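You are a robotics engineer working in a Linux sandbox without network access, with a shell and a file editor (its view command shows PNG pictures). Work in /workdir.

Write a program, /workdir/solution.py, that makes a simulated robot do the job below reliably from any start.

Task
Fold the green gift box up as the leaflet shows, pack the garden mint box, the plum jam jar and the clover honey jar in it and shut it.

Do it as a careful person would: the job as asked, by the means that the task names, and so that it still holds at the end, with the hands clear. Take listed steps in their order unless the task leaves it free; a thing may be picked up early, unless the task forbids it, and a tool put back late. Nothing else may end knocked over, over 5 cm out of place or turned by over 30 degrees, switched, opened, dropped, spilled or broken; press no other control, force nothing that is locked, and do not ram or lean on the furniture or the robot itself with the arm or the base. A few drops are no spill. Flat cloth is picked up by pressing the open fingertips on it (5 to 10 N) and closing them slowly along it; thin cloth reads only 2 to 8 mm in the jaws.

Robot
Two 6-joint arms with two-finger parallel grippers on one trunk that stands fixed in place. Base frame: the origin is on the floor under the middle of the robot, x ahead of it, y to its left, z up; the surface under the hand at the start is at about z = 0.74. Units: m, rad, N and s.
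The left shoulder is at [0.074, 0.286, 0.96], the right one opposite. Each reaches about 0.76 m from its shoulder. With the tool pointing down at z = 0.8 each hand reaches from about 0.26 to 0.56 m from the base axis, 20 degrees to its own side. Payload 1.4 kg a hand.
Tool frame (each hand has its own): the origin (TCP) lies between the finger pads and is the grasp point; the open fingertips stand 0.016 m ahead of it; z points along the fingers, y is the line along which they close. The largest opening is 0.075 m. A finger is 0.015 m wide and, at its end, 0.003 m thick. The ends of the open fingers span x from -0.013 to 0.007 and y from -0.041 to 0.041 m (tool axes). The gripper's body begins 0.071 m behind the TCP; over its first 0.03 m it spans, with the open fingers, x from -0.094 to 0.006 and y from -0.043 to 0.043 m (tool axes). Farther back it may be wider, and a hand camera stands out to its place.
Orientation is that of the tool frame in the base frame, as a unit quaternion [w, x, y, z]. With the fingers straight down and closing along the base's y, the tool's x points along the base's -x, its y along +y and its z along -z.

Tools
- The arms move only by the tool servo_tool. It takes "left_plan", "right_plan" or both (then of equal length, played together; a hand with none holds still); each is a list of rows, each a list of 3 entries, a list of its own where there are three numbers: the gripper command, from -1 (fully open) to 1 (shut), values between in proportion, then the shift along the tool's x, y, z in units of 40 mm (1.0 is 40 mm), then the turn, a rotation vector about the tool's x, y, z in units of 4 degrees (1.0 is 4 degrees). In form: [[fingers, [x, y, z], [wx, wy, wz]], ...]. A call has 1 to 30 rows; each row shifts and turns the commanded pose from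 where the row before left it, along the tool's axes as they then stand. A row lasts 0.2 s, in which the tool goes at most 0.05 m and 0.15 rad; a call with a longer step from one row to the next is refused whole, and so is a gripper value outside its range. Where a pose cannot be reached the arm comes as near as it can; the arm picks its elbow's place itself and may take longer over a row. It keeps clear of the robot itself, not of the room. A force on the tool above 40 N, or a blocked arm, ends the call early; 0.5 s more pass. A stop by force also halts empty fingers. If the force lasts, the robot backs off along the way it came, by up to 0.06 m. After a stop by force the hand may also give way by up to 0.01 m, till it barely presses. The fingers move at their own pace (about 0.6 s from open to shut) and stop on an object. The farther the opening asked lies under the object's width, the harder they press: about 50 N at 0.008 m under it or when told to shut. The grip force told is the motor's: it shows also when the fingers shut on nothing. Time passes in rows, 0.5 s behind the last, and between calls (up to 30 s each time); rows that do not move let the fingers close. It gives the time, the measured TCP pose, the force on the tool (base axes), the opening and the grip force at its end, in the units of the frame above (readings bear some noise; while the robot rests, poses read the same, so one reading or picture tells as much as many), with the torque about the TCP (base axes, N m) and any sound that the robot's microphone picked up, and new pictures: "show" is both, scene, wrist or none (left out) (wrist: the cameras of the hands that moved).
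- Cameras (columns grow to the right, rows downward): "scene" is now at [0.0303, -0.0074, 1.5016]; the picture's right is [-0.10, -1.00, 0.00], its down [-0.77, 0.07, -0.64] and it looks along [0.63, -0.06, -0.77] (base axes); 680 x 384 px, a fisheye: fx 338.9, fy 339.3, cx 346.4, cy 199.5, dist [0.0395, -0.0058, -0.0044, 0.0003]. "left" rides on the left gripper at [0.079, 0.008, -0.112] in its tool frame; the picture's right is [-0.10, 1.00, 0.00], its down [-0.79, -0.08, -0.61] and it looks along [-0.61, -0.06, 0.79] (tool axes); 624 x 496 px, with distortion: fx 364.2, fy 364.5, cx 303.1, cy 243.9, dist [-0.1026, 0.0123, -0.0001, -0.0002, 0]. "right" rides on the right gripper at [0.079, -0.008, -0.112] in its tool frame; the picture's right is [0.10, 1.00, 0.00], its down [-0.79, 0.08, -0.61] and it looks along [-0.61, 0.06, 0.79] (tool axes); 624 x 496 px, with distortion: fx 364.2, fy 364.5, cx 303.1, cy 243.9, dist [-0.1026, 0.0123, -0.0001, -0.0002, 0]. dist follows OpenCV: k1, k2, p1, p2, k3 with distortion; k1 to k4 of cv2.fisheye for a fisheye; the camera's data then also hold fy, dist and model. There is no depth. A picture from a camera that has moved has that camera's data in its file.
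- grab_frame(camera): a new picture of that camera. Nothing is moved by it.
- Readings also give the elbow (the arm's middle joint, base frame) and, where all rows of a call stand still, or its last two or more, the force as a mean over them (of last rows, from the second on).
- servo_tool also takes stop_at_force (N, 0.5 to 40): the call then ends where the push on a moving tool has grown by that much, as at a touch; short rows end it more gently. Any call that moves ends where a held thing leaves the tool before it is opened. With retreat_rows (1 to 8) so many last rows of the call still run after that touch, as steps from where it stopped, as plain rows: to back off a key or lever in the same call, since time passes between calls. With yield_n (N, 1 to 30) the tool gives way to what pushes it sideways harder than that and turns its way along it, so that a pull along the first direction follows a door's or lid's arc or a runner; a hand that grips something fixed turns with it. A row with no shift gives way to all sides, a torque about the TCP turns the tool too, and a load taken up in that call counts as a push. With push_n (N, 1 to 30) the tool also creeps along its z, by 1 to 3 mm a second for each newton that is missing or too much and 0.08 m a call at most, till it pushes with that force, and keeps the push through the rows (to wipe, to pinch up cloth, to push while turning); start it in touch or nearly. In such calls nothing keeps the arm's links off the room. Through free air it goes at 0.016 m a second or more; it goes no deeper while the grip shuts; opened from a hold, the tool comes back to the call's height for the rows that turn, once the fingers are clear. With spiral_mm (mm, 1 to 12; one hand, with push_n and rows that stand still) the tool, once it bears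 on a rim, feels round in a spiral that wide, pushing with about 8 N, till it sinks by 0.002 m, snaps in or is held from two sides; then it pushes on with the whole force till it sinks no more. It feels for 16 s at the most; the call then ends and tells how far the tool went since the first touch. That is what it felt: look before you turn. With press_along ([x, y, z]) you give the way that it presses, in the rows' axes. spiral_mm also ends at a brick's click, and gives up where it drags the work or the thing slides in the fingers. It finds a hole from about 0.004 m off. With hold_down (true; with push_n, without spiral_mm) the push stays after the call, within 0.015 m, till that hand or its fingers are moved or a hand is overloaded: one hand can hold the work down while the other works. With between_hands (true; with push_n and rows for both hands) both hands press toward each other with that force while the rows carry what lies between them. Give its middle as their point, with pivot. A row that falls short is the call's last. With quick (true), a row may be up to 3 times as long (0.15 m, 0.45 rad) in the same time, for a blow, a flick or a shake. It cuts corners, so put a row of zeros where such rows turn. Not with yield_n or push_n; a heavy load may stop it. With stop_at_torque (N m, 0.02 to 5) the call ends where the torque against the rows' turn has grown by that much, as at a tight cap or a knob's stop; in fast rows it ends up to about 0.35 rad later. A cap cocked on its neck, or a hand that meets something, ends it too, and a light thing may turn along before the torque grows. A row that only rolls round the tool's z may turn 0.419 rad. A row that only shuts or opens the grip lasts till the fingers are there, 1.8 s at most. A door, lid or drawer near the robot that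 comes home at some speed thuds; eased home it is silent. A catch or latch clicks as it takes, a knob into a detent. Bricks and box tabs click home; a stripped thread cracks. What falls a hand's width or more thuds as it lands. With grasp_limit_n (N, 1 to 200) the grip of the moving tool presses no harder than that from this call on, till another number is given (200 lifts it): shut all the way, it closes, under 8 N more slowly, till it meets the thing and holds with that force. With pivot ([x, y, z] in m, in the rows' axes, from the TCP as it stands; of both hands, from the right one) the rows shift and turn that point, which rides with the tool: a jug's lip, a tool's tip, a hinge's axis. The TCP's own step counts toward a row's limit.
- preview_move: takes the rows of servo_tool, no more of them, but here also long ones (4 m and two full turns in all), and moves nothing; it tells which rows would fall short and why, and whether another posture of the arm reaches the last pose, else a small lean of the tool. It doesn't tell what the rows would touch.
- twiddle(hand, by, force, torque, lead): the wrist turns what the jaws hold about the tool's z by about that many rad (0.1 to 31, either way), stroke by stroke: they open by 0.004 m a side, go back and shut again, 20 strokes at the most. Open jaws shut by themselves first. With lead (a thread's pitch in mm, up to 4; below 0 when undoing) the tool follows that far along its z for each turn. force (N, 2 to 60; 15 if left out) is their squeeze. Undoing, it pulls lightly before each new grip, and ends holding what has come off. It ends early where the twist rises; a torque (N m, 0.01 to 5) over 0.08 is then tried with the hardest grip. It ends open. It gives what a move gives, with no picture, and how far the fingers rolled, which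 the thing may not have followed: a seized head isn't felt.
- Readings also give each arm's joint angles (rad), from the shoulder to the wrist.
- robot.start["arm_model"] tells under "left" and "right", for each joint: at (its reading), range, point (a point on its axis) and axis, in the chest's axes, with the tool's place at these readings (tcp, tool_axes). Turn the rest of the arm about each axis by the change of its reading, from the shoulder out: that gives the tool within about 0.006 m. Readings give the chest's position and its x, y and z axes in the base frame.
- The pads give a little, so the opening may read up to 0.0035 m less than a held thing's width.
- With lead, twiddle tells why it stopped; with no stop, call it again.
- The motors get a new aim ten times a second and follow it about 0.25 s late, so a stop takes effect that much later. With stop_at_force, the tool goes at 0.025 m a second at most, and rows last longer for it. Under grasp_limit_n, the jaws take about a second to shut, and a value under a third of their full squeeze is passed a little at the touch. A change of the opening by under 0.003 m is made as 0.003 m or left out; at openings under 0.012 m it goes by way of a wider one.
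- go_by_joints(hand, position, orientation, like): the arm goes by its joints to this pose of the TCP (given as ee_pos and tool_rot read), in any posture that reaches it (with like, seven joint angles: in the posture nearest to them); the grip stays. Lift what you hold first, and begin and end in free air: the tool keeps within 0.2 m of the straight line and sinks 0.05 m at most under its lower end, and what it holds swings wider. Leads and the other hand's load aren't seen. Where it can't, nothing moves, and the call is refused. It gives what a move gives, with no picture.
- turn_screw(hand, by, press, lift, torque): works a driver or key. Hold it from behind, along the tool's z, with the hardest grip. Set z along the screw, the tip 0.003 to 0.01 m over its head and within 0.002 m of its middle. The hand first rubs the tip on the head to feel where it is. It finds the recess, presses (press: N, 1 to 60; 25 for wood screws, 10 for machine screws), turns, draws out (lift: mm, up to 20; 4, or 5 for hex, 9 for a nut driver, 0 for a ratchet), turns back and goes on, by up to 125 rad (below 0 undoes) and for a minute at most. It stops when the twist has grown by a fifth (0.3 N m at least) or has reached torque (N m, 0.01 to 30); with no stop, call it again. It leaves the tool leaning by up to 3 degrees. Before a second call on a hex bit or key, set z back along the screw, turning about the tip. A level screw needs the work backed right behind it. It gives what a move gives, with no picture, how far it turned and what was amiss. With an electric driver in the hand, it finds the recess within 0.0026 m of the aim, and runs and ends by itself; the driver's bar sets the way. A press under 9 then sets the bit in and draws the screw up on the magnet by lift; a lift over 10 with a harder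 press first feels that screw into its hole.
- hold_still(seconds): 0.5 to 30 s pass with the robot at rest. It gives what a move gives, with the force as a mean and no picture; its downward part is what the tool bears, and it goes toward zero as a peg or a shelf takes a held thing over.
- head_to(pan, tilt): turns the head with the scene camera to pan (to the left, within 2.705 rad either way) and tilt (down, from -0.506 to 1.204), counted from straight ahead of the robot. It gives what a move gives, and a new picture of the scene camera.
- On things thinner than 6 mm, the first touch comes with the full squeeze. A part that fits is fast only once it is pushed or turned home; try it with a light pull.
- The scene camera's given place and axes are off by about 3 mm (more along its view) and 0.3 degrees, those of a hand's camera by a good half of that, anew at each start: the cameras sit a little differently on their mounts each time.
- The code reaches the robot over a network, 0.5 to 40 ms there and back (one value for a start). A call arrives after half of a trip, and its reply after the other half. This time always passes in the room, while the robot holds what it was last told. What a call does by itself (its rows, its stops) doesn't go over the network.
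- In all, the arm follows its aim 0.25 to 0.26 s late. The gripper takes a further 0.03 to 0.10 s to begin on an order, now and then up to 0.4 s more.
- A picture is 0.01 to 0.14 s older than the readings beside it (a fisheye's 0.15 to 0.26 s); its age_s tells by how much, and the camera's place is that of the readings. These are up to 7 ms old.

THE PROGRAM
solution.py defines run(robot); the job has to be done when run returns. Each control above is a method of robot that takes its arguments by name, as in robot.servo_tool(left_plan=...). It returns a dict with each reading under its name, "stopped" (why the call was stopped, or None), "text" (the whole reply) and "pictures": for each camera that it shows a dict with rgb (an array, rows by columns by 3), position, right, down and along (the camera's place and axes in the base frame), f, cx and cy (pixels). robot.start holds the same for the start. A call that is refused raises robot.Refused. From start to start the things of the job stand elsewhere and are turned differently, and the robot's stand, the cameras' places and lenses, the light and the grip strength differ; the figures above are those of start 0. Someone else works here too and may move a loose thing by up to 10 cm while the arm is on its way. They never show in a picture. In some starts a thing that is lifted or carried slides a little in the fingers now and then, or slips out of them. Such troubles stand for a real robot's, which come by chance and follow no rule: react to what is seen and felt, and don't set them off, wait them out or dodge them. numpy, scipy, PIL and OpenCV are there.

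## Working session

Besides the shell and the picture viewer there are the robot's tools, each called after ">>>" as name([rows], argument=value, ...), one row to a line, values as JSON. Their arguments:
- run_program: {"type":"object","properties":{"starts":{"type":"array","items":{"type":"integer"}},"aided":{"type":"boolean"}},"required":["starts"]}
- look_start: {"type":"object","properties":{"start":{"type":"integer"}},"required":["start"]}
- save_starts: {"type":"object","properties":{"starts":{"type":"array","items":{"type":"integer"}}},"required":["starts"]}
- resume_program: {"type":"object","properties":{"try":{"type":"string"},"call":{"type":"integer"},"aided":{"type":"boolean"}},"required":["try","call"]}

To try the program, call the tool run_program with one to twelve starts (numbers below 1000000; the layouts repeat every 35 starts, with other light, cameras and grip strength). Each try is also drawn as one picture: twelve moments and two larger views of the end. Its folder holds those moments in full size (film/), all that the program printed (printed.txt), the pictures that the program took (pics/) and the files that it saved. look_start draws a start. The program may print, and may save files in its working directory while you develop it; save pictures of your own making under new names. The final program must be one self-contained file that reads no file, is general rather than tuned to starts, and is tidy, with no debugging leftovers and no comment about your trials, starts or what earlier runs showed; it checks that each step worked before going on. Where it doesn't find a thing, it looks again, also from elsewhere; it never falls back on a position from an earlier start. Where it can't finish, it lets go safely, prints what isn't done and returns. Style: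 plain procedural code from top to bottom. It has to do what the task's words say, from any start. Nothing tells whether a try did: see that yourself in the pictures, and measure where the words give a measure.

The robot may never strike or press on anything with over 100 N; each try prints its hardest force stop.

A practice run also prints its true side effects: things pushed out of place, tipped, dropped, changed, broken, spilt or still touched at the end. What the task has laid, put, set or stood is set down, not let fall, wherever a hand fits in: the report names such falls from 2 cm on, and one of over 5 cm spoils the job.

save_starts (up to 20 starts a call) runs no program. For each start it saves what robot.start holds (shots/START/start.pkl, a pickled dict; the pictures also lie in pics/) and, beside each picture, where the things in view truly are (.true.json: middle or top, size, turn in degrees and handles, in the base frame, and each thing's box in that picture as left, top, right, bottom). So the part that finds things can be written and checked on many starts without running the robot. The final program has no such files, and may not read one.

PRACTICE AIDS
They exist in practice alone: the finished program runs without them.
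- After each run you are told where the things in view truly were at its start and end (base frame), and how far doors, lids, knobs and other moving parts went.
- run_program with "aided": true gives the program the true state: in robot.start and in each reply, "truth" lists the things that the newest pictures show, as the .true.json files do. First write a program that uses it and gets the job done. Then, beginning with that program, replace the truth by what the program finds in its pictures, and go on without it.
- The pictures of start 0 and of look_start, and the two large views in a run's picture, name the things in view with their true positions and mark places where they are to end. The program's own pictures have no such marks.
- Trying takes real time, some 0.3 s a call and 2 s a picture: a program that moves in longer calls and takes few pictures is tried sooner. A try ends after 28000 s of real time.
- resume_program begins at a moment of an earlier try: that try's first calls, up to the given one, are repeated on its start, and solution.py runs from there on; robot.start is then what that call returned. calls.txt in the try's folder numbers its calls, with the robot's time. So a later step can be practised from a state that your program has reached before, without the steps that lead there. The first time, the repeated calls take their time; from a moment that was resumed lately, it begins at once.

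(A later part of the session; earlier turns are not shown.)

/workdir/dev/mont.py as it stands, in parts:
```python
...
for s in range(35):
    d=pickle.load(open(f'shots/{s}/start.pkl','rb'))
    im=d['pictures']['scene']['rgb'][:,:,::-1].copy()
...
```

>>> run_program(starts=[5], aided=true)

```text
start 5: the program ran to its end; ended at 7 s after 13 calls; force stops 0; side effects: none; picture: runs/003_start5/film.png
truly, at the start (base frame, m): green gift box middle [0.359, 0.138, 0.741], turned -82.0 degrees; garden mint box middle [0.359, -0.195, 0.758], turned 62.0 degrees; green gift box inside top [0.363, 0.138, 0.743], turned -82.0 degrees; plum jam jar middle [0.505, -0.274, 0.764], turned 62.0 degrees; clover honey jar middle [0.432, -0.234, 0.764], turned 62.0 degrees; green gift box front wall middle [0.27, 0.125, 0.741], turned to 0.0 degrees (shut 90.0, open 0.0); green gift box right front ear middle [0.288, 0.005, 0.741], turned to -0.0 degrees (shut 90.0, open 0.0); green gift box right outer wall middle [0.378, 0.009, 0.741], turned to -0.0 degrees (shut 90.0, open 0.0); green gift box right wall top middle [0.383, -0.026, 0.741], turned to 0.0 degrees (shut 90.0, open 0.0); green gift box back wall middle [0.449, 0.151, 0.741], turned to -0.0 degrees (shut 90.0, open 0.0); preserves tray middle [0.43, -0.233, 0.745], turned 62.0 degrees; green gift box right back ear middle [0.465, 0.03, 0.741], turned to 0.0 degrees (shut 90.0, open 0.0); green gift box right inner wall middle [0.388, -0.06, 0.741], turned to 0.0 degrees (shut 90.0, open 0.0); green gift box left front ear middle [0.253, 0.245, 0.741], turned to -0.0 degrees (shut 90.0, open 0.0); green gift box left outer wall middle [0.34, 0.266, 0.741], turned to -0.0 degrees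 (shut 90.0, open 0.0); green gift box left back ear middle [0.43, 0.27, 0.741], turned to 0.0 degrees (shut 90.0, open 0.0)
truly, at the end (base frame, m): green gift box middle [0.359, 0.138, 0.741], turned -82.0 degrees; garden mint box middle [0.359, -0.195, 0.758], turned 62.0 degrees; green gift box inside top [0.363, 0.138, 0.743], turned -82.0 degrees; plum jam jar middle [0.505, -0.274, 0.764], turned 62.0 degrees; clover honey jar middle [0.432, -0.234, 0.764], turned 62.0 degrees; green gift box back wall middle [0.449, 0.151, 0.741], turned to -0.0 degrees (shut 90.0, open 0.0); green gift box left back ear middle [0.43, 0.27, 0.741], turned to 0.0 degrees (shut 90.0, open 0.0); green gift box lid middle [0.537, 0.163, 0.741], turned to -0.0 degrees (shut 90.0, open 0.0); green gift box left lid wing middle [0.521, 0.273, 0.741], turned to 0.0 degrees (shut 90.0, open 0.0); green gift box left outer wall middle [0.34, 0.266, 0.741], turned to -0.0 degrees (shut 90.0, open 0.0); green gift box left wall top middle [0.335, 0.301, 0.741], turned to 0.0 degrees (shut 90.0, open 0.0); green gift box right back ear middle [0.465, 0.03, 0.741], turned to 0.0 degrees (shut 90.0, open 0.0); green gift box tuck flap middle [0.621, 0.176, 0.741], turned to -0.0 degrees (shut 90.0, open 0.0); green gift box right lid wing middle [0.553, 0.054, 0.741], turned to 0.0 degrees (shut 90.0, open 0.0); green gift box left inner wall middle [0.33, 0.335, 0.741], turned to 0.0 degrees (shut 90.0, open 0.0); green gift box front wall middle [0.27, 0.125, 0.741], turned to 0.0 degrees (shut 90.0, open 0.0)
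truly, parts that move: green gift box front wall turns from 90 (shut) to 0 (open) degrees: 0 at the start, 0 to 0 on the way, 0 at the end; green gift box right front ear turns from 90 (shut) to 0 (open) degrees: -0 at the start, -0 to -0 on the way, -0 at the end; green gift box right outer wall turns from 90 (shut) to 0 (open) degrees: -0 at the start, -0 to -0 on the way, -0 at the end; green gift box right wall top turns from 90 (shut) to 0 (open) degrees: 0 at the start, 0 to 0 on the way, 0 at the end; green gift box back wall turns from 90 (shut) to 0 (open) degrees: -0 at the start, -0 to -0 on the way, -0 at the end; green gift box right back ear turns from 90 (shut) to 0 (open) degrees: 0 at the start, 0 to 0 on the way, 0 at the end; green gift box right inner wall turns from 90 (shut) to 0 (open) degrees: 0 at the start, 0 to 0 on the way, 0 at the end; green gift box left front ear turns from 90 (shut) to 0 (open) degrees: -0 at the start, -0 to -0 on the way, -0 at the end
0.043, 0.038], 'yaw': 62.0, 'tilt': 0, 'foot_top_z': [0.745, 0.783]}
{'name': 'clover honey jar', 'centre': [0.432, -0.234, 0.764], 'size': [0.043, 0.043, 0.038], 'yaw': 62.0, 'tilt': 0, 'foot_top_z': [0.745, 0.783]}
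{'name': 'green gift box back wall', 'centre': [0.449, 0.151, 0.741], 'moves': 'turns', 'axis': [0.14, -0.99, 0.0], 'pivot': [0.418, 0.146, 0.741], 'now': -0.0, 'shut_open': [90.0, 0.0]}
{'name': 'green gift box left back ear', 'centre': [0.43, 0.27, 0.741], 'handles': [[0.423, 0.29, 0.741]], 'moves': 'turns', 'axis': [0.99, 0.14, 0.0], 'pivot': [0.436, 0.245, 0.741], 'now': 0.0, 'shut_open': [90.0, 0.0]}
{'name': 'green gift box lid', 'centre': [0.537, 0.163, 0.741], 'moves': 'turns', 'axis': [0.14, -0.99, 0.0], 'pivot': [0.48, 0.155, 0.741], 'now': -0.0, 'shut_open': [90.0, 0.0]}
{'name': 'green gift box left lid wing', 'centre': [0.521, 0.273, 0.741], 'handles': [[0.53, 0.297, 0.741]], 'moves': 'turns', 'axis': [0.99, 0.14, 0.0], 'pivot': [0.523, 0.249, 0.741], 'now': 0.0, 'shut_open': [90.0, 0.0]}
{'name': 'green gift box left outer wall', 'centre': [0.34, 0.266, 0.741], 'moves': 'turns', 'axis': [0.99, 0.14, 0.0], 'pivot': [0.345, 0.235, 0.741], 'now': -0.0, 'shut_open': [90.0, 0.0]}
{'name': 'green gift box left wall top', 'centre': [0.335, 0.301, 0.741], 'moves': 'turns', 'axis': [0.99, 0.14, 0.0], 'pivot': [0.336, 0.297, 0.741], 'now': 0.0, 'shut_open': [90.0, 0.0]}
{'name': 'green gift box right back ear', 'centre': [0.465, 0.03, 0.741], 'handles': [[0.464, 0.009, 0.741]], 'moves': 'turns', 'axis': [-0.99, -0.14, 0.0], 'pivot': [0.463, 0.057, 0.741], 'now': 0.0, 'shut_open': [90.0, 0.0]}
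{'name': 'green gift box tuck flap', 'centre': [0.621, 0.176, 0.741], 'handles': [[0.641, 0.179, 0.741]], 'moves': 'turns', 'axis': [0.14, -0.99, 0.0], 'pivot': [0.593, 0.172, 0.741], 'now': -0.0, 'shut_open': [90.0, 0.0]}
{'name': 'green gift box right lid wing', 'centre': [0.553, 0.054, 0.741], 'handles': [[0.569, 0.034, 0.741]], 'moves': 'turns', 'axis': [-0.99, -0.14, 0.0], 'pivot': [0.548, 0.077, 0.741], 'now': 0.0, 'shut_open': [90.0, 0.0]}
{'name': 'green gift box left inner wall', 'centre': [0.33, 0.335, 0.741], 'handles': [[0.327, 0.358, 0.741]], 'moves': 'turns', 'axis': [0.99, 0.14, 0.0], 'pivot': [0.335, 0.304, 0.741], 'now': 0.0, 'shut_open': [90.0, 0.0]}
{'name': 'green gift box front wall', 'centre': [0.27, 0.125, 0.741], 'moves': 'turns', 'axis': [-0.14, 0.99, 0.0], 'pivot': [0.301, 0.129, 0.741], 'now': 0.0, 'shut_open': [90.0, 0.0]}
```

```bash
cd /workdir; ls -R runs | head -60; cat runs/003_start5/calls.txt; grep -v "^{" runs/003_start5/printed.txt | head -150
```

```text
runs:
003_start5

runs/003_start5:
calls.txt
film
film.png
pics
printed.txt
solution.py

runs/003_start5/film:
00_0s.png
01_0s.png
02_0s.png
03_4s.png
04_4s.png
05_4s.png
06_4s.png
07_4s.png
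08_4s.png
09_7s.png
10_7s.png
11_7s.png

runs/003_start5/pics:
000_left.json
000_left.png
000_right.json
000_right.png
000_scene.json
000_scene.png
003_scene.json
003_scene.png
005_left.json
005_left.png
007_left.json
007_left.png
009_left.json
009_left.png
011_left.json
011_left.png
013_left.json
013_left.png
1 1.3 s go_by_joints
2 2.9 s go_by_joints
3 4.1 s head_to
4 5.5 s go_by_joints
5 5.5 s grab_frame
6 6.5 s go_by_joints
7 6.5 s grab_frame
8 6.5 s grab_frame
9 6.6 s grab_frame
10 6.6 s grab_frame
['Refused', 'start']
time_s: 1.3
left_ee_pos: [0.3219, 0.0842, 0.9527]
left_tool_rot: [0.004, 0.01, 1.0, -0.003]
left_wrist_force: [-0.4, -0.2, 0.1]
left_torque: [-0.02, -0.02, -0.02]
left_width: 0.075
left_gripper_force: 0.0
left_joint angles: [0.616, 0.389, 0.0, 1.464, 1.278, 1.571, 0.597]
left_elbow: [0.1581, 0.2301, 1.204]
right_ee_pos: [0.3009, -0.4983, 0.9994]
right_tool_rot: [0.012, 0.024, 1.0, -0.005]
right_wrist_force: [-2.7, 1.6, -1.8]
right_torque: [-0.02, -0.08, -0.04]
right_width: 0.075
right_gripper_force: 0.1
right_joint angles: [-0.616, 0.274, 0.0, 1.431, 1.412, 1.564, -0.569]
right_elbow: [0.135, -0.3529, 1.2138]
chest position: [0.0001, -0.0, 0.9599]
chest axes: [[1.0, -0.0001, 0.0], [0.0001, 1.0, 0.0], [0.0, 0.0, 1.0]]
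head pan, tilt: [0.157, 1.201]
time_s: 2.9
left_ee_pos: [0.2979, 0.5507, 1.0022]
left_tool_rot: [0.006, -0.025, 1.0, 0.013]
left_wrist_force: [-2.2, -1.8, -1.7]
left_torque: [0.01, 0.0, 0.04]
left_width: 0.075
left_gripper_force: 0.0
left_joint angles: [-0.724, 0.401, 0.0, 1.25, 1.463, 1.583, -0.675]
left_elbow: [0.1521, 0.3821, 1.2029]
right_ee_pos: [0.3002, -0.499, 1.0004]
right_tool_rot: [0.011, 0.007, 1.0, -0.004]
right_wrist_force: [-2.2, 1.4, -1.8]
right_torque: [-0.03, -0.03, -0.03]
right_width: 0.075
right_gripper_force: 0.0
right_joint angles: [-0.616, 0.274, 0.0, 1.428, 1.419, 1.564, -0.602]
right_elbow: [0.135, -0.3529, 1.2138]
chest position: [0.0001, -0.0, 0.9599]
chest axes: [[1.0, 0.0002, 0.0], [-0.0002, 1.0, 0.0], [0.0, 0.0, 1.0]]
head pan, tilt: [0.157, 1.201]
time_s: 4.1
left_ee_pos: [0.2967, 0.5509, 1.0023]
left_tool_rot: [0.002, -0.01, 1.0, 0.01]
left_wrist_force: [-2.0, -1.8, -1.6]
left_torque: [0.04, 0.03, 0.05]
left_width: 0.075
left_gripper_force: 0.0
left_joint angles: [-0.724, 0.403, 0.0, 1.25, 1.471, 1.583, -0.707]
left_elbow: [0.1521, 0.3821, 1.2029]
right_ee_pos: [0.3001, -0.4992, 1.0005]
right_tool_rot: [0.011, 0.007, 1.0, -0.004]
right_wrist_force: [-2.3, 1.7, -1.6]
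right_torque: [-0.01, -0.05, -0.02]
right_width: 0.075
right_gripper_force: 0.0
right_joint angles: [-0.616, 0.276, 0.0, 1.426, 1.419, 1.564, -0.604]
right_elbow: [0.135, -0.3529, 1.2138]
chest position: [0.0001, -0.0, 0.9599]
chest axes: [[1.0, 0.0, 0.0], [0.0, 1.0, 0.0], [0.0, 0.0, 1.0]]
head pan, tilt: [0.3, 0.948]
time_s: 5.5
left_ee_pos: [0.3542, 0.1999, 0.9965]
left_tool_rot: [-0.004, 0.025, 1.0, 0.002]
left_wrist_force: [2.2, -0.6, 0.9]
left_torque: [0.03, -0.01, -0.02]
left_width: 0.075
left_gripper_force: 0.1
left_joint angles: [0.295, 0.325, 0.0, 1.382, 1.443, 1.573, 0.244]
left_elbow: [0.16, 0.2699, 1.2099]
right_ee_pos: [0.3001, -0.4994, 1.0006]
right_tool_rot: [0.011, 0.007, 1.0, -0.004]
right_wrist_force: [-2.7, 1.8, -1.9]
right_torque: [-0.02, -0.07, -0.01]
right_width: 0.075
right_gripper_force: 0.0
right_joint angles: [-0.616, 0.276, 0.0, 1.426, 1.419, 1.564, -0.604]
right_elbow: [0.135, -0.3529, 1.2138]
chest position: [0.0001, -0.0, 0.9599]
chest axes: [[1.0, -0.0001, 0.0], [0.0001, 1.0, 0.0], [0.0, 0.0, 1.0]]
head pan, tilt: [0.3, 0.948]
dict_keys(['stopped', 'text', 'taken', 'truth', 'pictures'])
time_s: 6.5
left_ee_pos: [0.4441, 0.1989, 0.9482]
left_tool_rot: [-0.007, -0.008, 1.0, 0.003]
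left_wrist_force: [-3.4, 0.5, -2.0]
left_torque: [0.01, -0.01, 0.02]
left_width: 0.075
left_gripper_force: 0.1
left_joint angles: [0.23, 0.714, 0.0, 0.986, 1.457, 1.573, 0.248]
left_elbow: [0.248, 0.2559, 1.1599]
right_ee_pos: [0.3002, -0.4992, 1.0006]
right_tool_rot: [0.011, 0.007, 1.0, -0.004]
right_wrist_force: [-1.6, 1.4, -1.0]
right_torque: [0.02, -0.03, -0.05]
right_width: 0.075
right_gripper_force: 0.1
right_joint angles: [-0.616, 0.276, 0.0, 1.426, 1.419, 1.564, -0.604]
right_elbow: [0.135, -0.3529, 1.2138]
chest position: [0.0001, -0.0, 0.9599]
chest axes: [[1.0, 0.0, 0.0], [0.0, 1.0, 0.0], [0.0, 0.0, 1.0]]
head pan, tilt: [0.3, 0.948]
dict_keys(['stopped', 'text', 'taken', 'truth', 'pictures'])
refused it found no way there; nothing moved
dict_keys(['stopped', 'text', 'taken', 'truth', 'pictures'])
refused it found no way there; nothing moved
dict_keys(['stopped', 'text', 'taken', 'truth', 'pictures'])
refused it found no way there; nothing moved
dict_keys(['stopped', 'text', 'taken', 'truth', 'pictures'])
```

View /workdir/runs/003_start5/film.png

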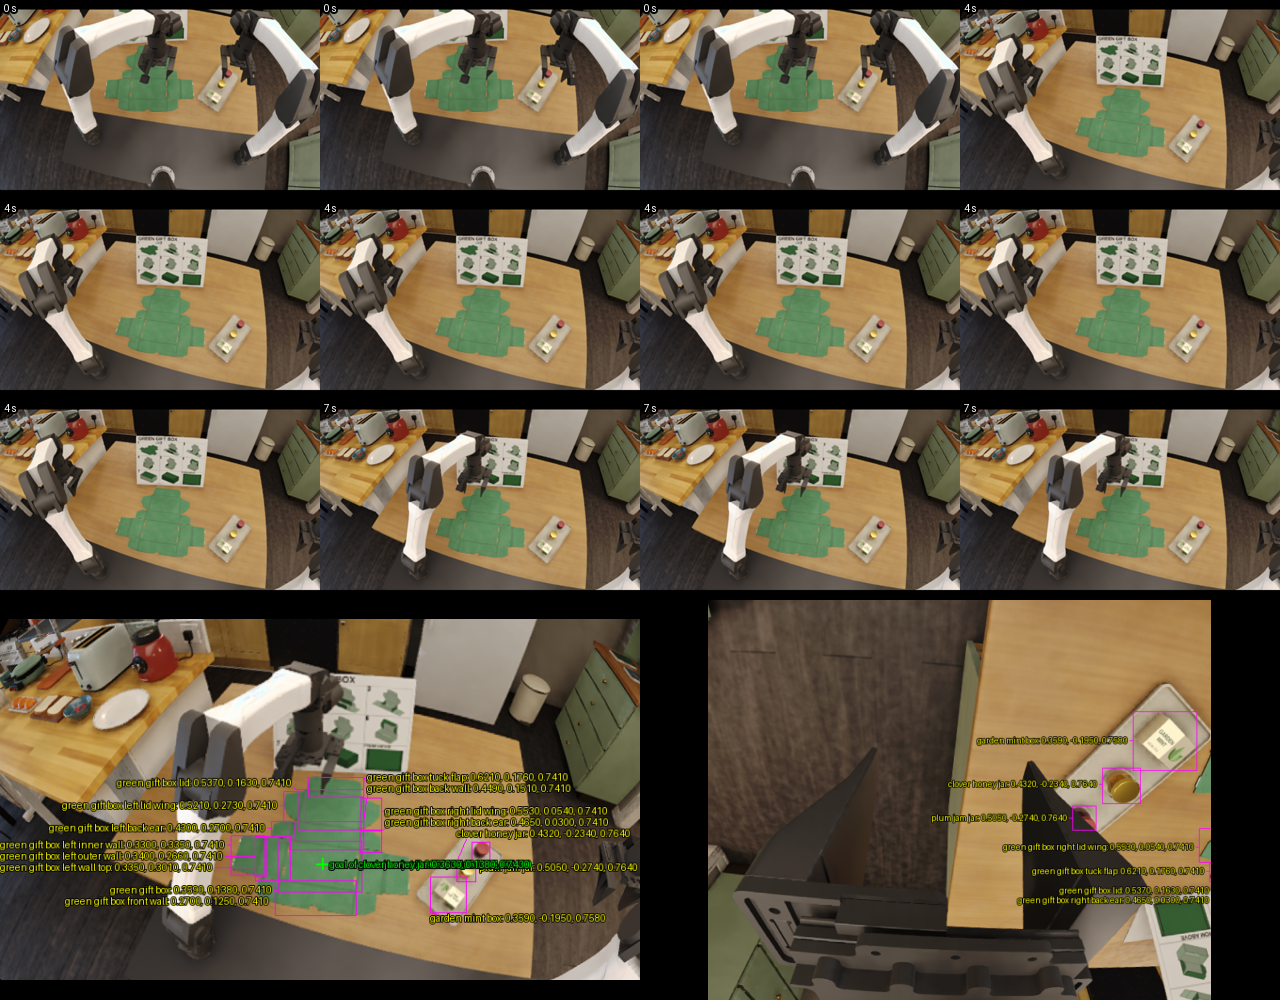

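```bash
cd /workdir; python3 -c "
import cv2
a=cv2.imread('runs/003_start5/pics/003_scene.png')
cv2.imwrite('dev/t.png',cv2.resize(a[30:340,230:560],None,fx=4,fy=4,interpolation=cv2.INTER_CUBIC))
a=cv2.imread('runs/003_start5/pics/005_left.png');b=cv2.imread('runs/003_start5/pics/007_left.png')
import numpy as np
cv2.imwrite('dev/t2.png',cv2.resize(np.hstack([a,b])[::-1,::-1],None,fx=1.5,fy=1.5,interpolation=cv2.INTER_CUBIC))
"
```

```text
(no output)
```

View /workdir/dev/t.png

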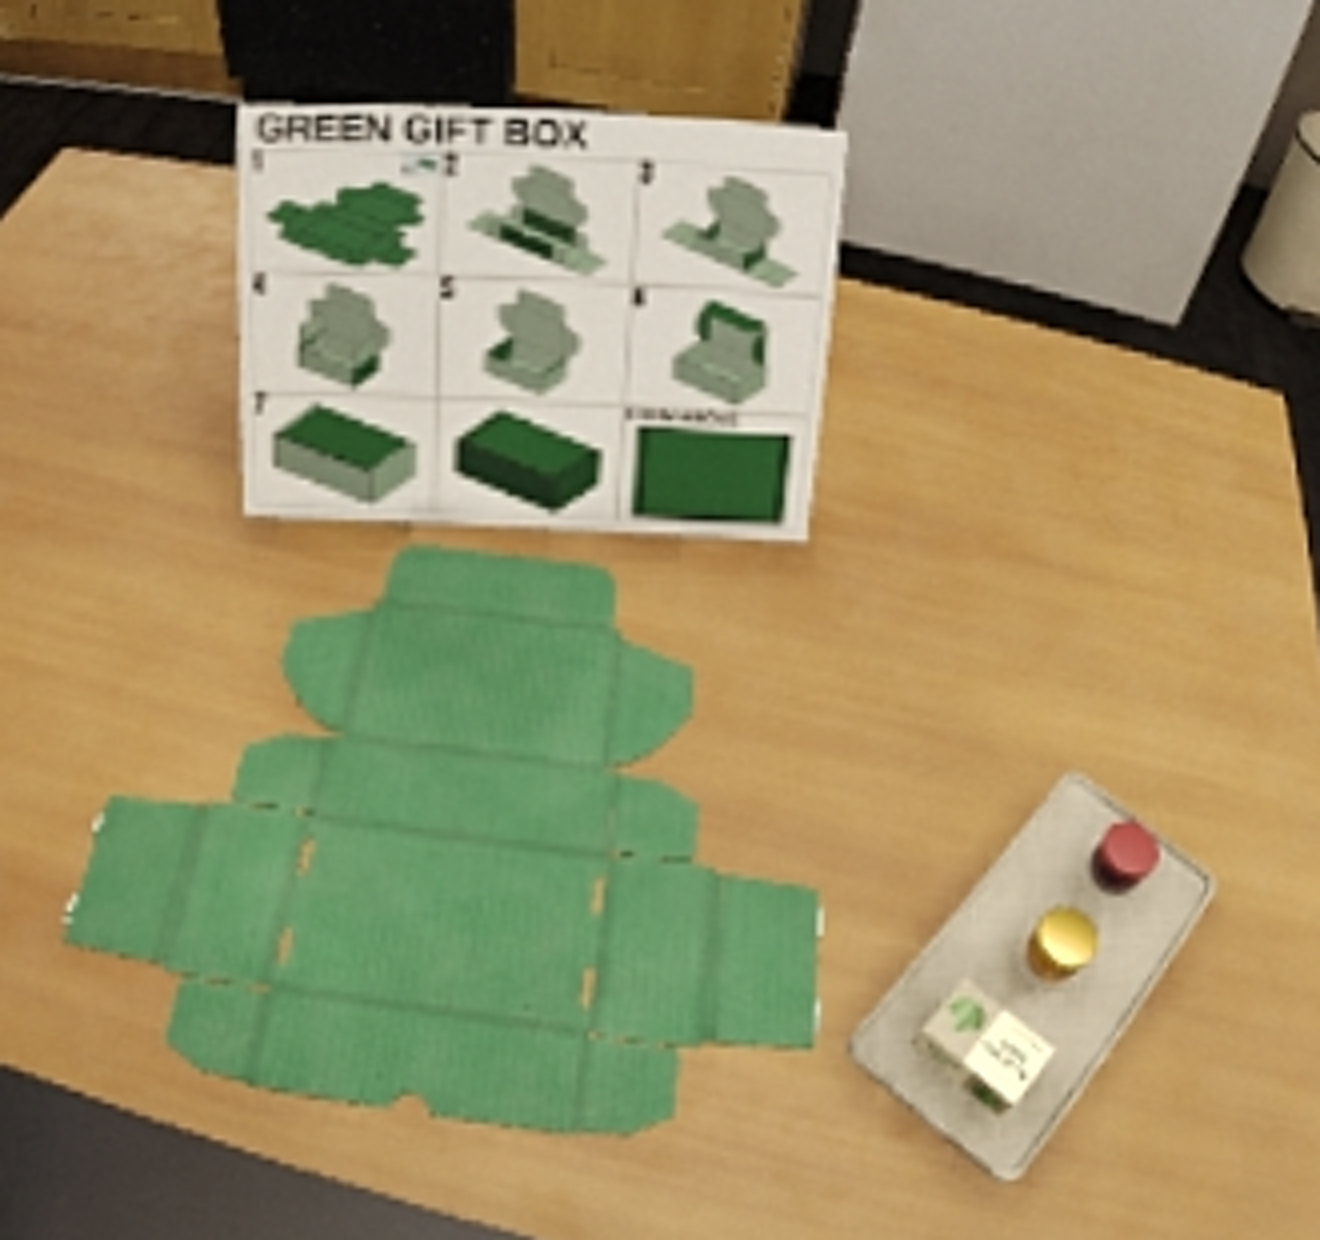

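View /workdir/dev/t2.png

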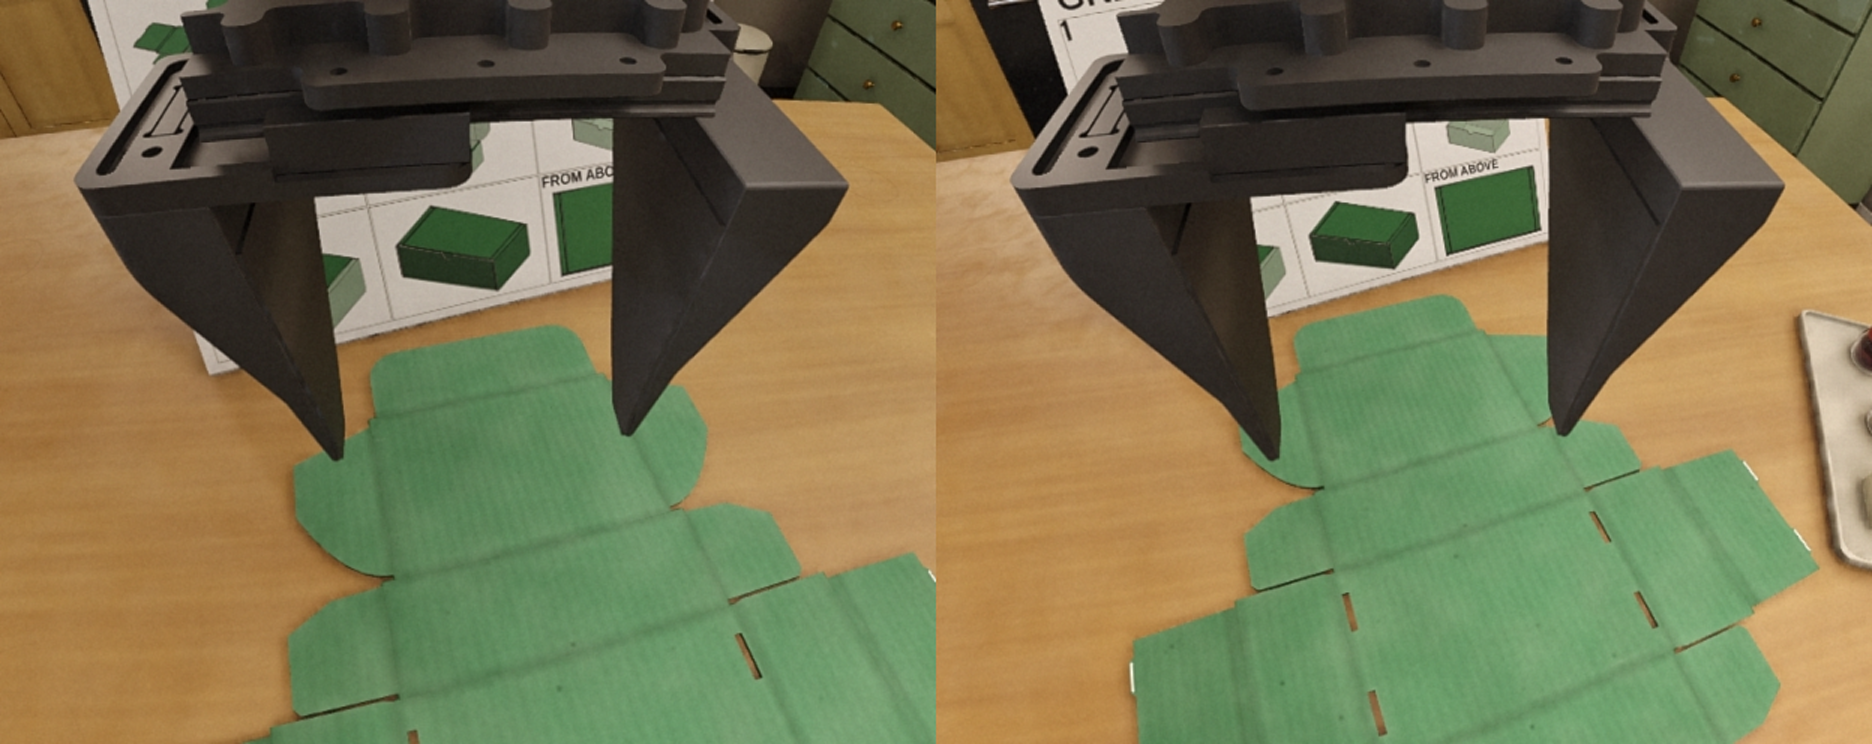

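```bash
cd /workdir; pip list 2>/dev/null | head -50; which gcc g++ cc; cat > dev/cam.py <<'E'
import numpy as np, cv2
def project(c, P):
    P=np.asarray(P,float)
    Rm=np.array([c['right'],c['down'],c['along']],float)
    q=(P-np.asarray(c['position']))@Rm.T
    d=np.asarray(c['dist'])
    if c['model']=='fisheye':
        r=np.hypot(q[...,0],q[...,1])+1e-12
        t=np.arctan2(r,q[...,2]); t2=t*t
        s=t*(1+t2*(d[0]+t2*(d[1]+t2*(d[2]+t2*d[3]))))/r
        x,y=q[...,0]*s,q[...,1]*s
    else:
        z=np.maximum(q[...,2],1e-3)
        a,b=q[...,0]/z,q[...,1]/z
        r2=a*a+b*b
        k=1+r2*(d[0]+r2*(d[1]+r2*d[4]))
        x=a*k+2*d[2]*a*b+d[3]*(r2+2*a*a); y=b*k+d[2]*(r2+2*b*b)+2*d[3]*a*b
    return np.stack([c['f']*x+c['cx'],c['fy']*y+c['cy']],-1)
def topview(c,z=0.74,x0=0.0,x1=1.1,y0=-0.7,y1=0.9,res=0.002):
    xs=np.arange(x1,x0,-res); ys=np.arange(y1,y0,-res)
    X,Y=np.meshgrid(xs,ys,indexing='ij')
    uv=project(c,np.stack([X,Y,X*0+z],-1)).astype(np.float32)
    return cv2.remap(c['rgb'],uv[...,0],uv[...,1],cv2.INTER_LINEAR)
E
cat > dev/mont2.py <<'E'
import pickle, numpy as np, cv2, sys
sys.path.insert(0,'dev')
from cam import *
ims=[]
for s in range(35):
    d=pickle.load(open(f'shots/{s}/start.pkl','rb'))
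    im=topview(d['pictures']['scene'],res=0.004)[:,:,::-1].copy()
    cv2.putText(im,str(s),(10,30),0,1,(0,255,255),2)
    for y in (-0.3,0,0.3): cv2.circle(im,(int((0.9-y)/0.004),int((1.1-0.06)/0.004)),4,(0,0,255),-1)
    ims.append(im)
g=np.vstack([np.hstack(ims[r*5:r*5+5]) for r in range(7)])
cv2.imwrite(f'dev/t.jpg',g)
E
python3 dev/mont2.py
```

```text
which: no gcc in (/usr/local/sbin:/usr/local/bin:/usr/sbin:/usr/bin:/sbin:/bin)
which: no g++ in (/usr/local/sbin:/usr/local/bin:/usr/sbin:/usr/bin:/sbin:/bin)
which: no cc in (/usr/local/sbin:/usr/local/bin:/usr/sbin:/usr/bin:/sbin:/bin)
```

View /workdir/dev/t.jpg

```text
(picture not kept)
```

```bash
cd /workdir; df -h . | tail -1; cat > dev/kin.py <<'E'
import numpy as np, pickle
from scipy.spatial.transform import Rotation as Rot
d=pickle.load(open('/workdir/shots/0/start.pkl','rb'))
def zero_model(m):
    # bring the model to q = 0
    pts=np.array(m['point'],float); ax=np.array(m['axis'],float); tcp=np.array(m['tcp'],float); R=np.array(m['tool_axes'],float).T
    ref=np.array([0,0,0,0,0,np.pi/2,0])
    for j in range(7):
        if j==2: continue
        a=ax[j]/np.linalg.norm(ax[j])
        Q=Rot.from_rotvec(a*(ref[j]-m['at'][j])).as_matrix()
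        pts[j+1:]=(pts[j+1:]-pts[j])@Q.T+pts[j]; ax[j+1:]=ax[j+1:]@Q.T; tcp=Q@(tcp-pts[j])+pts[j]; R=Q@R
    return pts,ax,tcp,R
np.set_printoptions(precision=4,suppress=True)
for s in (0,1,7):
  d=pickle.load(open(f'/workdir/shots/{s}/start.pkl','rb'))
  for h in ('left','right'):
    print(h); 
    for a in zero_model(d['arm_model'][h]): print(a.tolist() if 0 else np.round(a,4).tolist())
for s in range(0,35,4):
  d=pickle.load(open(f'/workdir/shots/{s}/start.pkl','rb'))
  for h in ('left','right'):
    q=d[h+'_tool_rot']; R=Rot.from_quat([*q[1:],q[0]]).as_matrix(); c=d['pictures'][h]
    print(s,h,R.T@(c['position']-d[h+'_ee_pos']),R.T@c['along'],R.T@c['right'],c['f'],c['cx'],c['cy'],c['dist'])
  c=d['pictures']['scene']; print(c['position'],c['f'],d['head pan, tilt'])
E
python3 dev/kin.py
```

```text
/dev/vda        252G  1.5G   80G   2% /
left
[[0.06, 0.3, -0.0409], [0.08, 0.3, -0.0], [0.08, 0.3, -0.0], [0.08, 0.3, 0.264], [0.02, 0.3, 0.509], [-0.0196, 0.3, 0.583], [0.0199, 0.2999, 0.6183]]
[[0.0, 0.0, -1.0], [-0.0001, 1.0, 0.0], [0.0, 0.0, 0.0], [-0.0001, 1.0, -0.0], [-0.0001, 1.0, -0.0], [-1.0, -0.0001, -0.0001], [0.0001, -0.0, -1.0]]
[0.0639, 0.3, 0.7493]
[[1.0, -0.0001, -0.0001], [0.0001, 1.0, 0.0], [0.0001, -0.0, 1.0]]
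right
[[0.06, -0.3, -0.0409], [0.08, -0.3, 0.0], [0.08, -0.3, 0.0], [0.08, -0.3, 0.264], [0.02, -0.2999, 0.509], [-0.0195, -0.2999, 0.583], [0.02, -0.3, 0.6182]]
[[0.0, 0.0, 1.0], [0.0001, 1.0, 0.0], [0.0, 0.0, 0.0], [0.0001, 1.0, -0.0], [0.0001, 1.0, -0.0], [1.0, -0.0001, 0.0001], [-0.0, -0.0001, 1.0]]
[0.0641, -0.3, 0.7493]
[[1.0, 0.0002, -0.0], [-0.0002, 1.0, -0.0001], [0.0001, 0.0, 1.0]]
left
[[0.06, 0.3, -0.0409], [0.0799, 0.3, 0.0], [0.0799, 0.3, 0.0], [0.08, 0.3, 0.264], [0.02, 0.3, 0.509], [-0.0194, 0.3, 0.5829], [0.0201, 0.3, 0.6182]]
[[0.0, 0.0, -1.0], [-0.0001, 1.0, 0.0], [0.0, 0.0, 0.0], [-0.0001, 1.0, 0.0], [-0.0001, 1.0, 0.0], [-1.0, -0.0001, 0.0002], [-0.0001, -0.0001, -1.0]]
[0.0641, 0.3, 0.7493]
[[1.0, -0.0001, 0.0001], [0.0002, 1.0, 0.0001], [-0.0002, -0.0001, 1.0]]
right
[[0.06, -0.3, -0.0409], [0.08, -0.3, 0.0], [0.08, -0.3, 0.0], [0.08, -0.2999, 0.264], [0.02, -0.3, 0.509], [-0.0195, -0.3001, 0.583], [0.02, -0.3, 0.6183]]
[[0.0, 0.0, 1.0], [-0.0001, 1.0, 0.0], [0.0, 0.0, 0.0], [-0.0001, 1.0, 0.0], [-0.0001, 1.0, 0.0], [1.0, 0.0001, 0.0], [-0.0, -0.0, 1.0]]
[0.064, -0.3, 0.7493]
[[1.0, -0.0001, -0.0], [0.0001, 1.0, -0.0], [0.0001, -0.0, 1.0]]
left
[[0.06, 0.3, -0.0409], [0.08, 0.3, 0.0], [0.08, 0.3, 0.0], [0.08, 0.3, 0.264], [0.02, 0.3, 0.509], [-0.0195, 0.3, 0.583], [0.02, 0.3, 0.6183]]
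[[0.0, 0.0, -1.0], [0.0, 1.0, 0.0], [0.0, 0.0, 0.0], [0.0, 1.0, -0.0], [0.0, 1.0, -0.0], [-1.0, -0.0, 0.0001], [-0.0001, -0.0001, -1.0]]
[0.064, 0.3, 0.7493]
[[1.0, -0.0, 0.0001], [-0.0, 1.0, 0.0001], [-0.0001, -0.0, 1.0]]
right
[[0.06, -0.3, -0.0409], [0.08, -0.3, 0.0], [0.08, -0.3, 0.0], [0.08, -0.2999, 0.264], [0.0199, -0.2999, 0.509], [-0.0196, -0.3, 0.583], [0.0199, -0.2999, 0.6183]]
[[0.0, 0.0, 1.0], [0.0, 1.0, 0.0], [0.0, 0.0, 0.0], [0.0, 1.0, -0.0], [0.0, 1.0, -0.0], [0.9999, -0.0, 0.0001], [-0.0, -0.0, 1.0]]
[0.0639, -0.2999, 0.7493]
[[1.0, -0.0001, -0.0], [-0.0, 1.0, -0.0], [-0.0, 0.0, 1.0]]
0 left [ 0.0792  0.0074 -0.1118] [-0.6076 -0.0593  0.792 ] [-0.0982  0.9952 -0.0008] 364.2 303.1 243.9 [-0.1026  0.0123 -0.0001 -0.0002  0.    ]
0 right [ 0.0782 -0.008  -0.1126] [-0.6078  0.0604  0.7919] [ 0.0972  0.9953 -0.0013] 364.2 303.1 243.9 [-0.1026  0.0123 -0.0001 -0.0002  0.    ]
[ 0.0303 -0.0074  1.5016] 338.9 [-0.096, 0.88]
4 left [ 0.0784  0.0077 -0.112 ] [-0.6099 -0.0592  0.7903] [-0.0963  0.9953  0.0002] 364.2 303.1 243.9 [-0.1026  0.0123 -0.0001 -0.0002  0.    ]
4 right [ 0.0789 -0.0071 -0.1124] [-0.6106  0.0588  0.7897] [0.0984 0.9952 0.0021] 364.2 303.1 243.9 [-0.1026  0.0123 -0.0001 -0.0002  0.    ]
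[ 0.0061 -0.0389  1.4879] 338.9 [-0.642, 1.072]
8 left [ 0.0791  0.008  -0.1119] [-0.6077 -0.0591  0.7919] [-0.0961  0.9953  0.0006] 364.2 303.1 243.9 [-0.1026  0.0123 -0.0001 -0.0002  0.    ]
8 right [ 0.0793 -0.0078 -0.1126] [-0.6078  0.0597  0.7917] [0.0991 0.9951 0.001 ] 364.2 303.1 243.9 [-0.1026  0.0123 -0.0001 -0.0002  0.    ]
[ 0.0097 -0.0045  1.4802] 338.9 [-0.082, 1.201]
12 left [ 0.0784  0.008  -0.1118] [-0.6084 -0.0589  0.7915] [-0.097   0.9952 -0.0005] 364.2 303.1 243.9 [-0.1026  0.0123 -0.0001 -0.0002  0.    ]
12 right [ 0.0791 -0.0072 -0.1127] [-0.6079  0.0623  0.7915] [ 0.0975  0.9952 -0.0033] 364.2 303.1 243.9 [-0.1026  0.0123 -0.0001 -0.0002  0.    ]
[ 0.0177 -0.0349  1.4963] 338.9 [-0.501, 0.951]
16 left [ 0.0785  0.0081 -0.1119] [-0.608  -0.0589  0.7917] [-0.0959  0.9953  0.0005] 364.2 303.1 243.9 [-0.1026  0.0123 -0.0001 -0.0002  0.    ]
16 right [ 0.0791 -0.0076 -0.1124] [-0.6078  0.0611  0.7917] [ 0.0979  0.9952 -0.0014] 364.2 303.1 243.9 [-0.1026  0.0123 -0.0001 -0.0002  0.    ]
[ 0.0251 -0.0368  1.5069] 338.9 [-0.478, 0.812]
20 left [ 0.0793  0.0079 -0.1122] [-0.6081 -0.0596  0.7917] [-0.0983  0.9951 -0.0005] 364.2 303.1 243.9 [-0.1026  0.0123 -0.0001 -0.0002  0.    ]
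20 right [ 0.079  -0.0081 -0.1126] [-0.6081  0.0592  0.7917] [ 0.0958  0.9954 -0.0009] 364.2 303.1 243.9 [-0.1026  0.0123 -0.0001 -0.0002  0.    ]
[ 0.0096 -0.0352  1.4887] 338.9 [-0.565, 1.059]
24 left [ 0.0794  0.0076 -0.1118] [-0.6093 -0.0601  0.7906] [-0.0982  0.9951  0.0001] 364.2 303.1 243.9 [-0.1026  0.0123 -0.0001 -0.0002  0.    ]
24 right [ 0.0787 -0.0082 -0.1122] [-0.6088  0.0583  0.7913] [0.096  0.9954 0.0006] 364.2 303.1 243.9 [-0.1026  0.0123 -0.0001 -0.0002  0.    ]
[ 0.0182 -0.0132  1.4835] 338.9 [-0.204, 1.089]
28 left [ 0.0793  0.0073 -0.112 ] [-0.6093 -0.0599  0.7907] [-0.0977  0.9952  0.0001] 364.2 303.1 243.9 [-0.1026  0.0123 -0.0001 -0.0002  0.    ]
28 right [ 0.0788 -0.0078 -0.1122] [-0.6094  0.0578  0.7907] [0.0975 0.9952 0.0024] 364.2 303.1 243.9 [-0.1026  0.0123 -0.0001 -0.0002  0.    ]
[ 0.0078 -0.015   1.4801] 338.9 [-0.271, 1.201]
32 left [ 0.079   0.0082 -0.1118] [-0.6097 -0.0599  0.7904] [-0.0991  0.9951 -0.001 ] 364.2 303.1 243.9 [-0.1026  0.0123 -0.0001 -0.0002  0.    ]
32 right [ 0.0795 -0.0079 -0.1126] [-0.6094  0.0595  0.7907] [0.0972 0.9953 0.    ] 364.2 303.1 243.9 [-0.1026  0.0123 -0.0001 -0.0002  0.    ]
[0.0023 0.0316 1.4816] 338.9 [0.578, 1.175]
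```

```bash
cd /workdir; cat > dev/base.py <<'E'
import numpy as np, cv2, json, pickle, time
from scipy.spatial.transform import Rotation as Rot

def quat_R(q):
    return Rot.from_quat([q[1], q[2], q[3], q[0]]).as_matrix()
def R_quat(R):
    q = Rot.from_matrix(R).as_quat()
    return [float(q[3]), float(q[0]), float(q[1]), float(q[2])]
def rot(axis, deg):
    return Rot.from_rotvec(np.radians(deg) * np.array(axis, float) / np.linalg.norm(axis)).as_matrix()
def Rx(a):
    c, s = np.cos(a), np.sin(a)
    return np.array([[1, 0, 0], [0, c, -s], [0, s, c]])
def Ry(a):
    c, s = np.cos(a), np.sin(a)
    return np.array([[c, 0, s], [0, 1, 0], [-s, 0, c]])
def Rz(a):
    c, s = np.cos(a), np.sin(a)
    return np.array([[c, -s, 0], [s, c, 0], [0, 0, 1]])
DOWN = np.diag([-1.0, 1.0, -1.0])
SIDE = {'left': 1, 'right': -1}
QLO = np.array([-2.58, -1.535, 0.035, -1.535, -1.535, -2.059])
QHI = np.array([2.58, 2.059, 3.054, 1.535, 1.535, 2.059])

def joints(h, a):
    s = -SIDE[h]
    return np.array([s * a[0], a[1], a[3], a[4], s * (a[5] - np.pi / 2), s * a[6]])
def fk(h, q):
    R = Rz(q[0]); p = np.array([0.06, 0.3 * SIDE[h], 0.96]) + R @ [0.02, 0, 0]
    R = R @ Ry(q[1]); p = p + R @ [0, 0, 0.264]
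    R = R @ Ry(q[2]); p = p + R @ [-0.06, 0, 0.245]
    R = R @ Ry(q[3]); p = p + R @ [0, 0, 0.074]
    R = R @ Rx(q[4]) @ Rz(q[5])
    return p + R @ [0.044, 0, 0.1663], R
def ik(h, p, R):
    w = np.asarray(p) - R @ [0.044, 0, 0.1663] - [0.06, 0.3 * SIDE[h], 0.96]
    q1 = np.arctan2(w[1], w[0])
    M = Rz(-q1) @ R
    q5 = np.arcsin(np.clip(-M[1, 2], -1, 1)); phi = np.arctan2(M[0, 2], M[2, 2]) % (2 * np.pi); q6 = np.arctan2(M[1, 0], M[1, 1])
    r = np.hypot(w[0], w[1]) - 0.02 - 0.074 * np.sin(phi); z = w[2] - 0.074 * np.cos(phi)
    a, b = 0.264, np.hypot(0.06, 0.245)
    c = (r * r + z * z - a * a - b * b) / (2 * a * b)
    e = np.arccos(np.clip(c, -1, 1))
    q2 = np.arctan2(r, z) - np.arctan2(b * np.sin(e), a + b * np.cos(e))
    q3 = e + np.arctan2(0.06, 0.245)
    q = np.array([q1, q2, q3, phi - q2 - q3, q5, q6])
    return q, min(np.min(q - QLO), np.min(QHI - q), (1 - c) * 3)

class Log:
    """development only: keeps every reply"""
    def __init__(s, robot):
        s.r = robot; s.start = robot.start; s.Refused = robot.Refused; s.log = []; s.n = 0
        s.keep('start', {}, robot.start)
    def keep(s, name, kw, r):
        d = {k: v for k, v in r.items() if k != 'pictures'}
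        d['pictures'] = {c: {k: (v if k != 'rgb' else cv2.imencode('.jpg', v[:, :, ::-1], [1, 97])[1]) for k, v in p.items()} for c, p in (r.get('pictures') or {}).items()}
        s.log.append((s.n, name, kw, d))
    def __getattr__(s, name):
        def f(**kw):
            s.n += 1
            r = getattr(s.r, name)(**kw)
            s.keep(name, kw, r)
            return r
        return f
    def save(s):
        pickle.dump(s.log, open('log.pkl', 'wb'))
E
cat > dev/e1.py <<'E'
def run(robot):
    robot=Log(robot)
    try: main(robot)
    finally: robot.save()
def main(robot):
    def go(h,p,R):
        try:
            r=robot.go_by_joints(hand=h,position=list(p),orientation=R_quat(R))
            show(r,h,'go')
            return True
        except robot.Refused as e:
            print('refused',e,ik(h,p,R))
    def show(r,h,t=''):
        print(t,r['time_s'],r[h+'_ee_pos'],r[h+'_tool_rot'],r[h+'_joint angles'],r[h+'_wrist_force'],r['stopped'])
    go('right',[0.3,-0.5,1.0],DOWN)
    go('left',[0.35,0.2,0.9],DOWN)
    print(ik('left',[0.35,0.2,0.9],DOWN))
    Z=[-1,[0,0,0],[0,0,0]]
    r=robot.servo_tool(left_plan=[Z]*5);show(r,'left','zero'); print(r['text'], r.keys())
    r=robot.servo_tool(left_plan=[Z]*5);show(r,'left','zero')
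    for i in range(12):
        r=robot.servo_tool(left_plan=[[-1,[0,0.025,0],[0,0,0]]]);show(r,'left','+1mm y')
    for i in range(12):
        r=robot.servo_tool(left_plan=[[-1,[0,-0.025,0],[0,0,0]]]);show(r,'left','-1mm y')
    for i in range(3):
        r=robot.servo_tool(left_plan=[[-1,[0,0,0.5],[0,0,0]]]*2);show(r,'left','+40mm z')
        r=robot.servo_tool(left_plan=[[-1,[0,0,-0.5],[0,0,0]]]*2);show(r,'left','-40mm z')
    for i in range(3):
        r=robot.servo_tool(left_plan=[[-1,[0.5,0,0],[0,0,0]]]*2);show(r,'left','+40mm x')
        r=robot.servo_tool(left_plan=[[-1,[-0.5,0,0],[0,0,0]]]*2);show(r,'left','-40mm x')
    r=robot.hold_still(seconds=3);show(r,'left','hold')
    r=robot.hold_still(seconds=3);show(r,'left','hold')
    r=robot.preview_move(left_plan=[[-1,[0,0,-10],[0,0,0]]]);print(r)
    # gripper pictures
    go('left',[0.42,0.22,0.98],rot([0,0,1],-90)@rot([0,1,0],-50)@DOWN)
    robot.head_to(pan=0,tilt=0.95)
    for g in (-1,1):
        robot.servo_tool(right_plan=[[g,[0,0,0],[0,0,0]]]*3)
        for yaw in (0,45,90):
            if go('right',[0.42,-0.02,0.88],rot([0,0,1],yaw)@DOWN):
                robot.grab_frame(camera='left'); robot.grab_frame(camera='right'); robot.grab_frame(camera='scene')
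E
cat dev/base.py dev/e1.py > solution.py; cd dev; python3 -c "
from base import *
d=pickle.load(open('/workdir/shots/5/start.pkl','rb'))
for h in SIDE:
    q=joints(h,d[h+'_joint angles']); p,R=fk(h,q); print(q,p,d[h+'_ee_pos'],R_quat(R),d[h+'_tool_rot'],ik(h,p,R))
print(ik('left',[0.42,0.22,0.98],rot([0,0,1],-90)@rot([0,1,0],-50)@DOWN))
for yaw in (0,45,90): print(ik('right',[0.42,-0.02,0.88],rot([0,0,1],yaw)@DOWN))
"
```

```text
[-6.14000000e-01  3.89000000e-01  1.46400000e+00  1.27800000e+00
 -2.03673205e-04 -5.97000000e-01] [0.32227887 0.08490112 0.95300004] [0.322, 0.0844, 0.9527] [0.004412674655076061, 0.008499239048843452, 0.9999498496175931, -0.0029307827848359443] [0.004, 0.01, 1.0, -0.003] (array([-6.14000000e-01,  3.89000000e-01,  1.46400000e+00,  1.27800000e+00,
       -2.03673205e-04, -5.97000000e-01]), np.float64(0.25700000000000034))
[ 0.283       0.236       1.539       1.349      -0.02079633  0.276     ] [ 0.33962281 -0.20259838  0.98503033] [0.3394, -0.2027, 0.985] [0.005585974440872436, -0.003591130500055943, 0.9999008096995666, 0.012420605195735667] [0.005, -0.004, 1.0, 0.012] (array([ 0.283     ,  0.236     ,  1.539     ,  1.349     , -0.02079633,
        0.276     ]), np.float64(0.18600000000000083))
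(array([0.05303504, 0.36098616, 1.49967902, 1.34401871, 0.87099066,
       1.65319466]), np.float64(0.19098129485531934))
(array([ 0.60605933,  0.98297457,  0.77286305,  1.38575504, -0.        ,
        0.60605933]), np.float64(0.14924496374881158))
(array([ 0.67196368,  1.05178288,  0.6425639 ,  1.44724587, -0.        ,
       -0.11343448]), np.float64(0.08775412599726917))
(array([ 0.7328151 ,  0.93306111,  0.86553521,  1.34299633, -0.        ,
       -0.83798123]), np.float64(0.19200367201980995))
```

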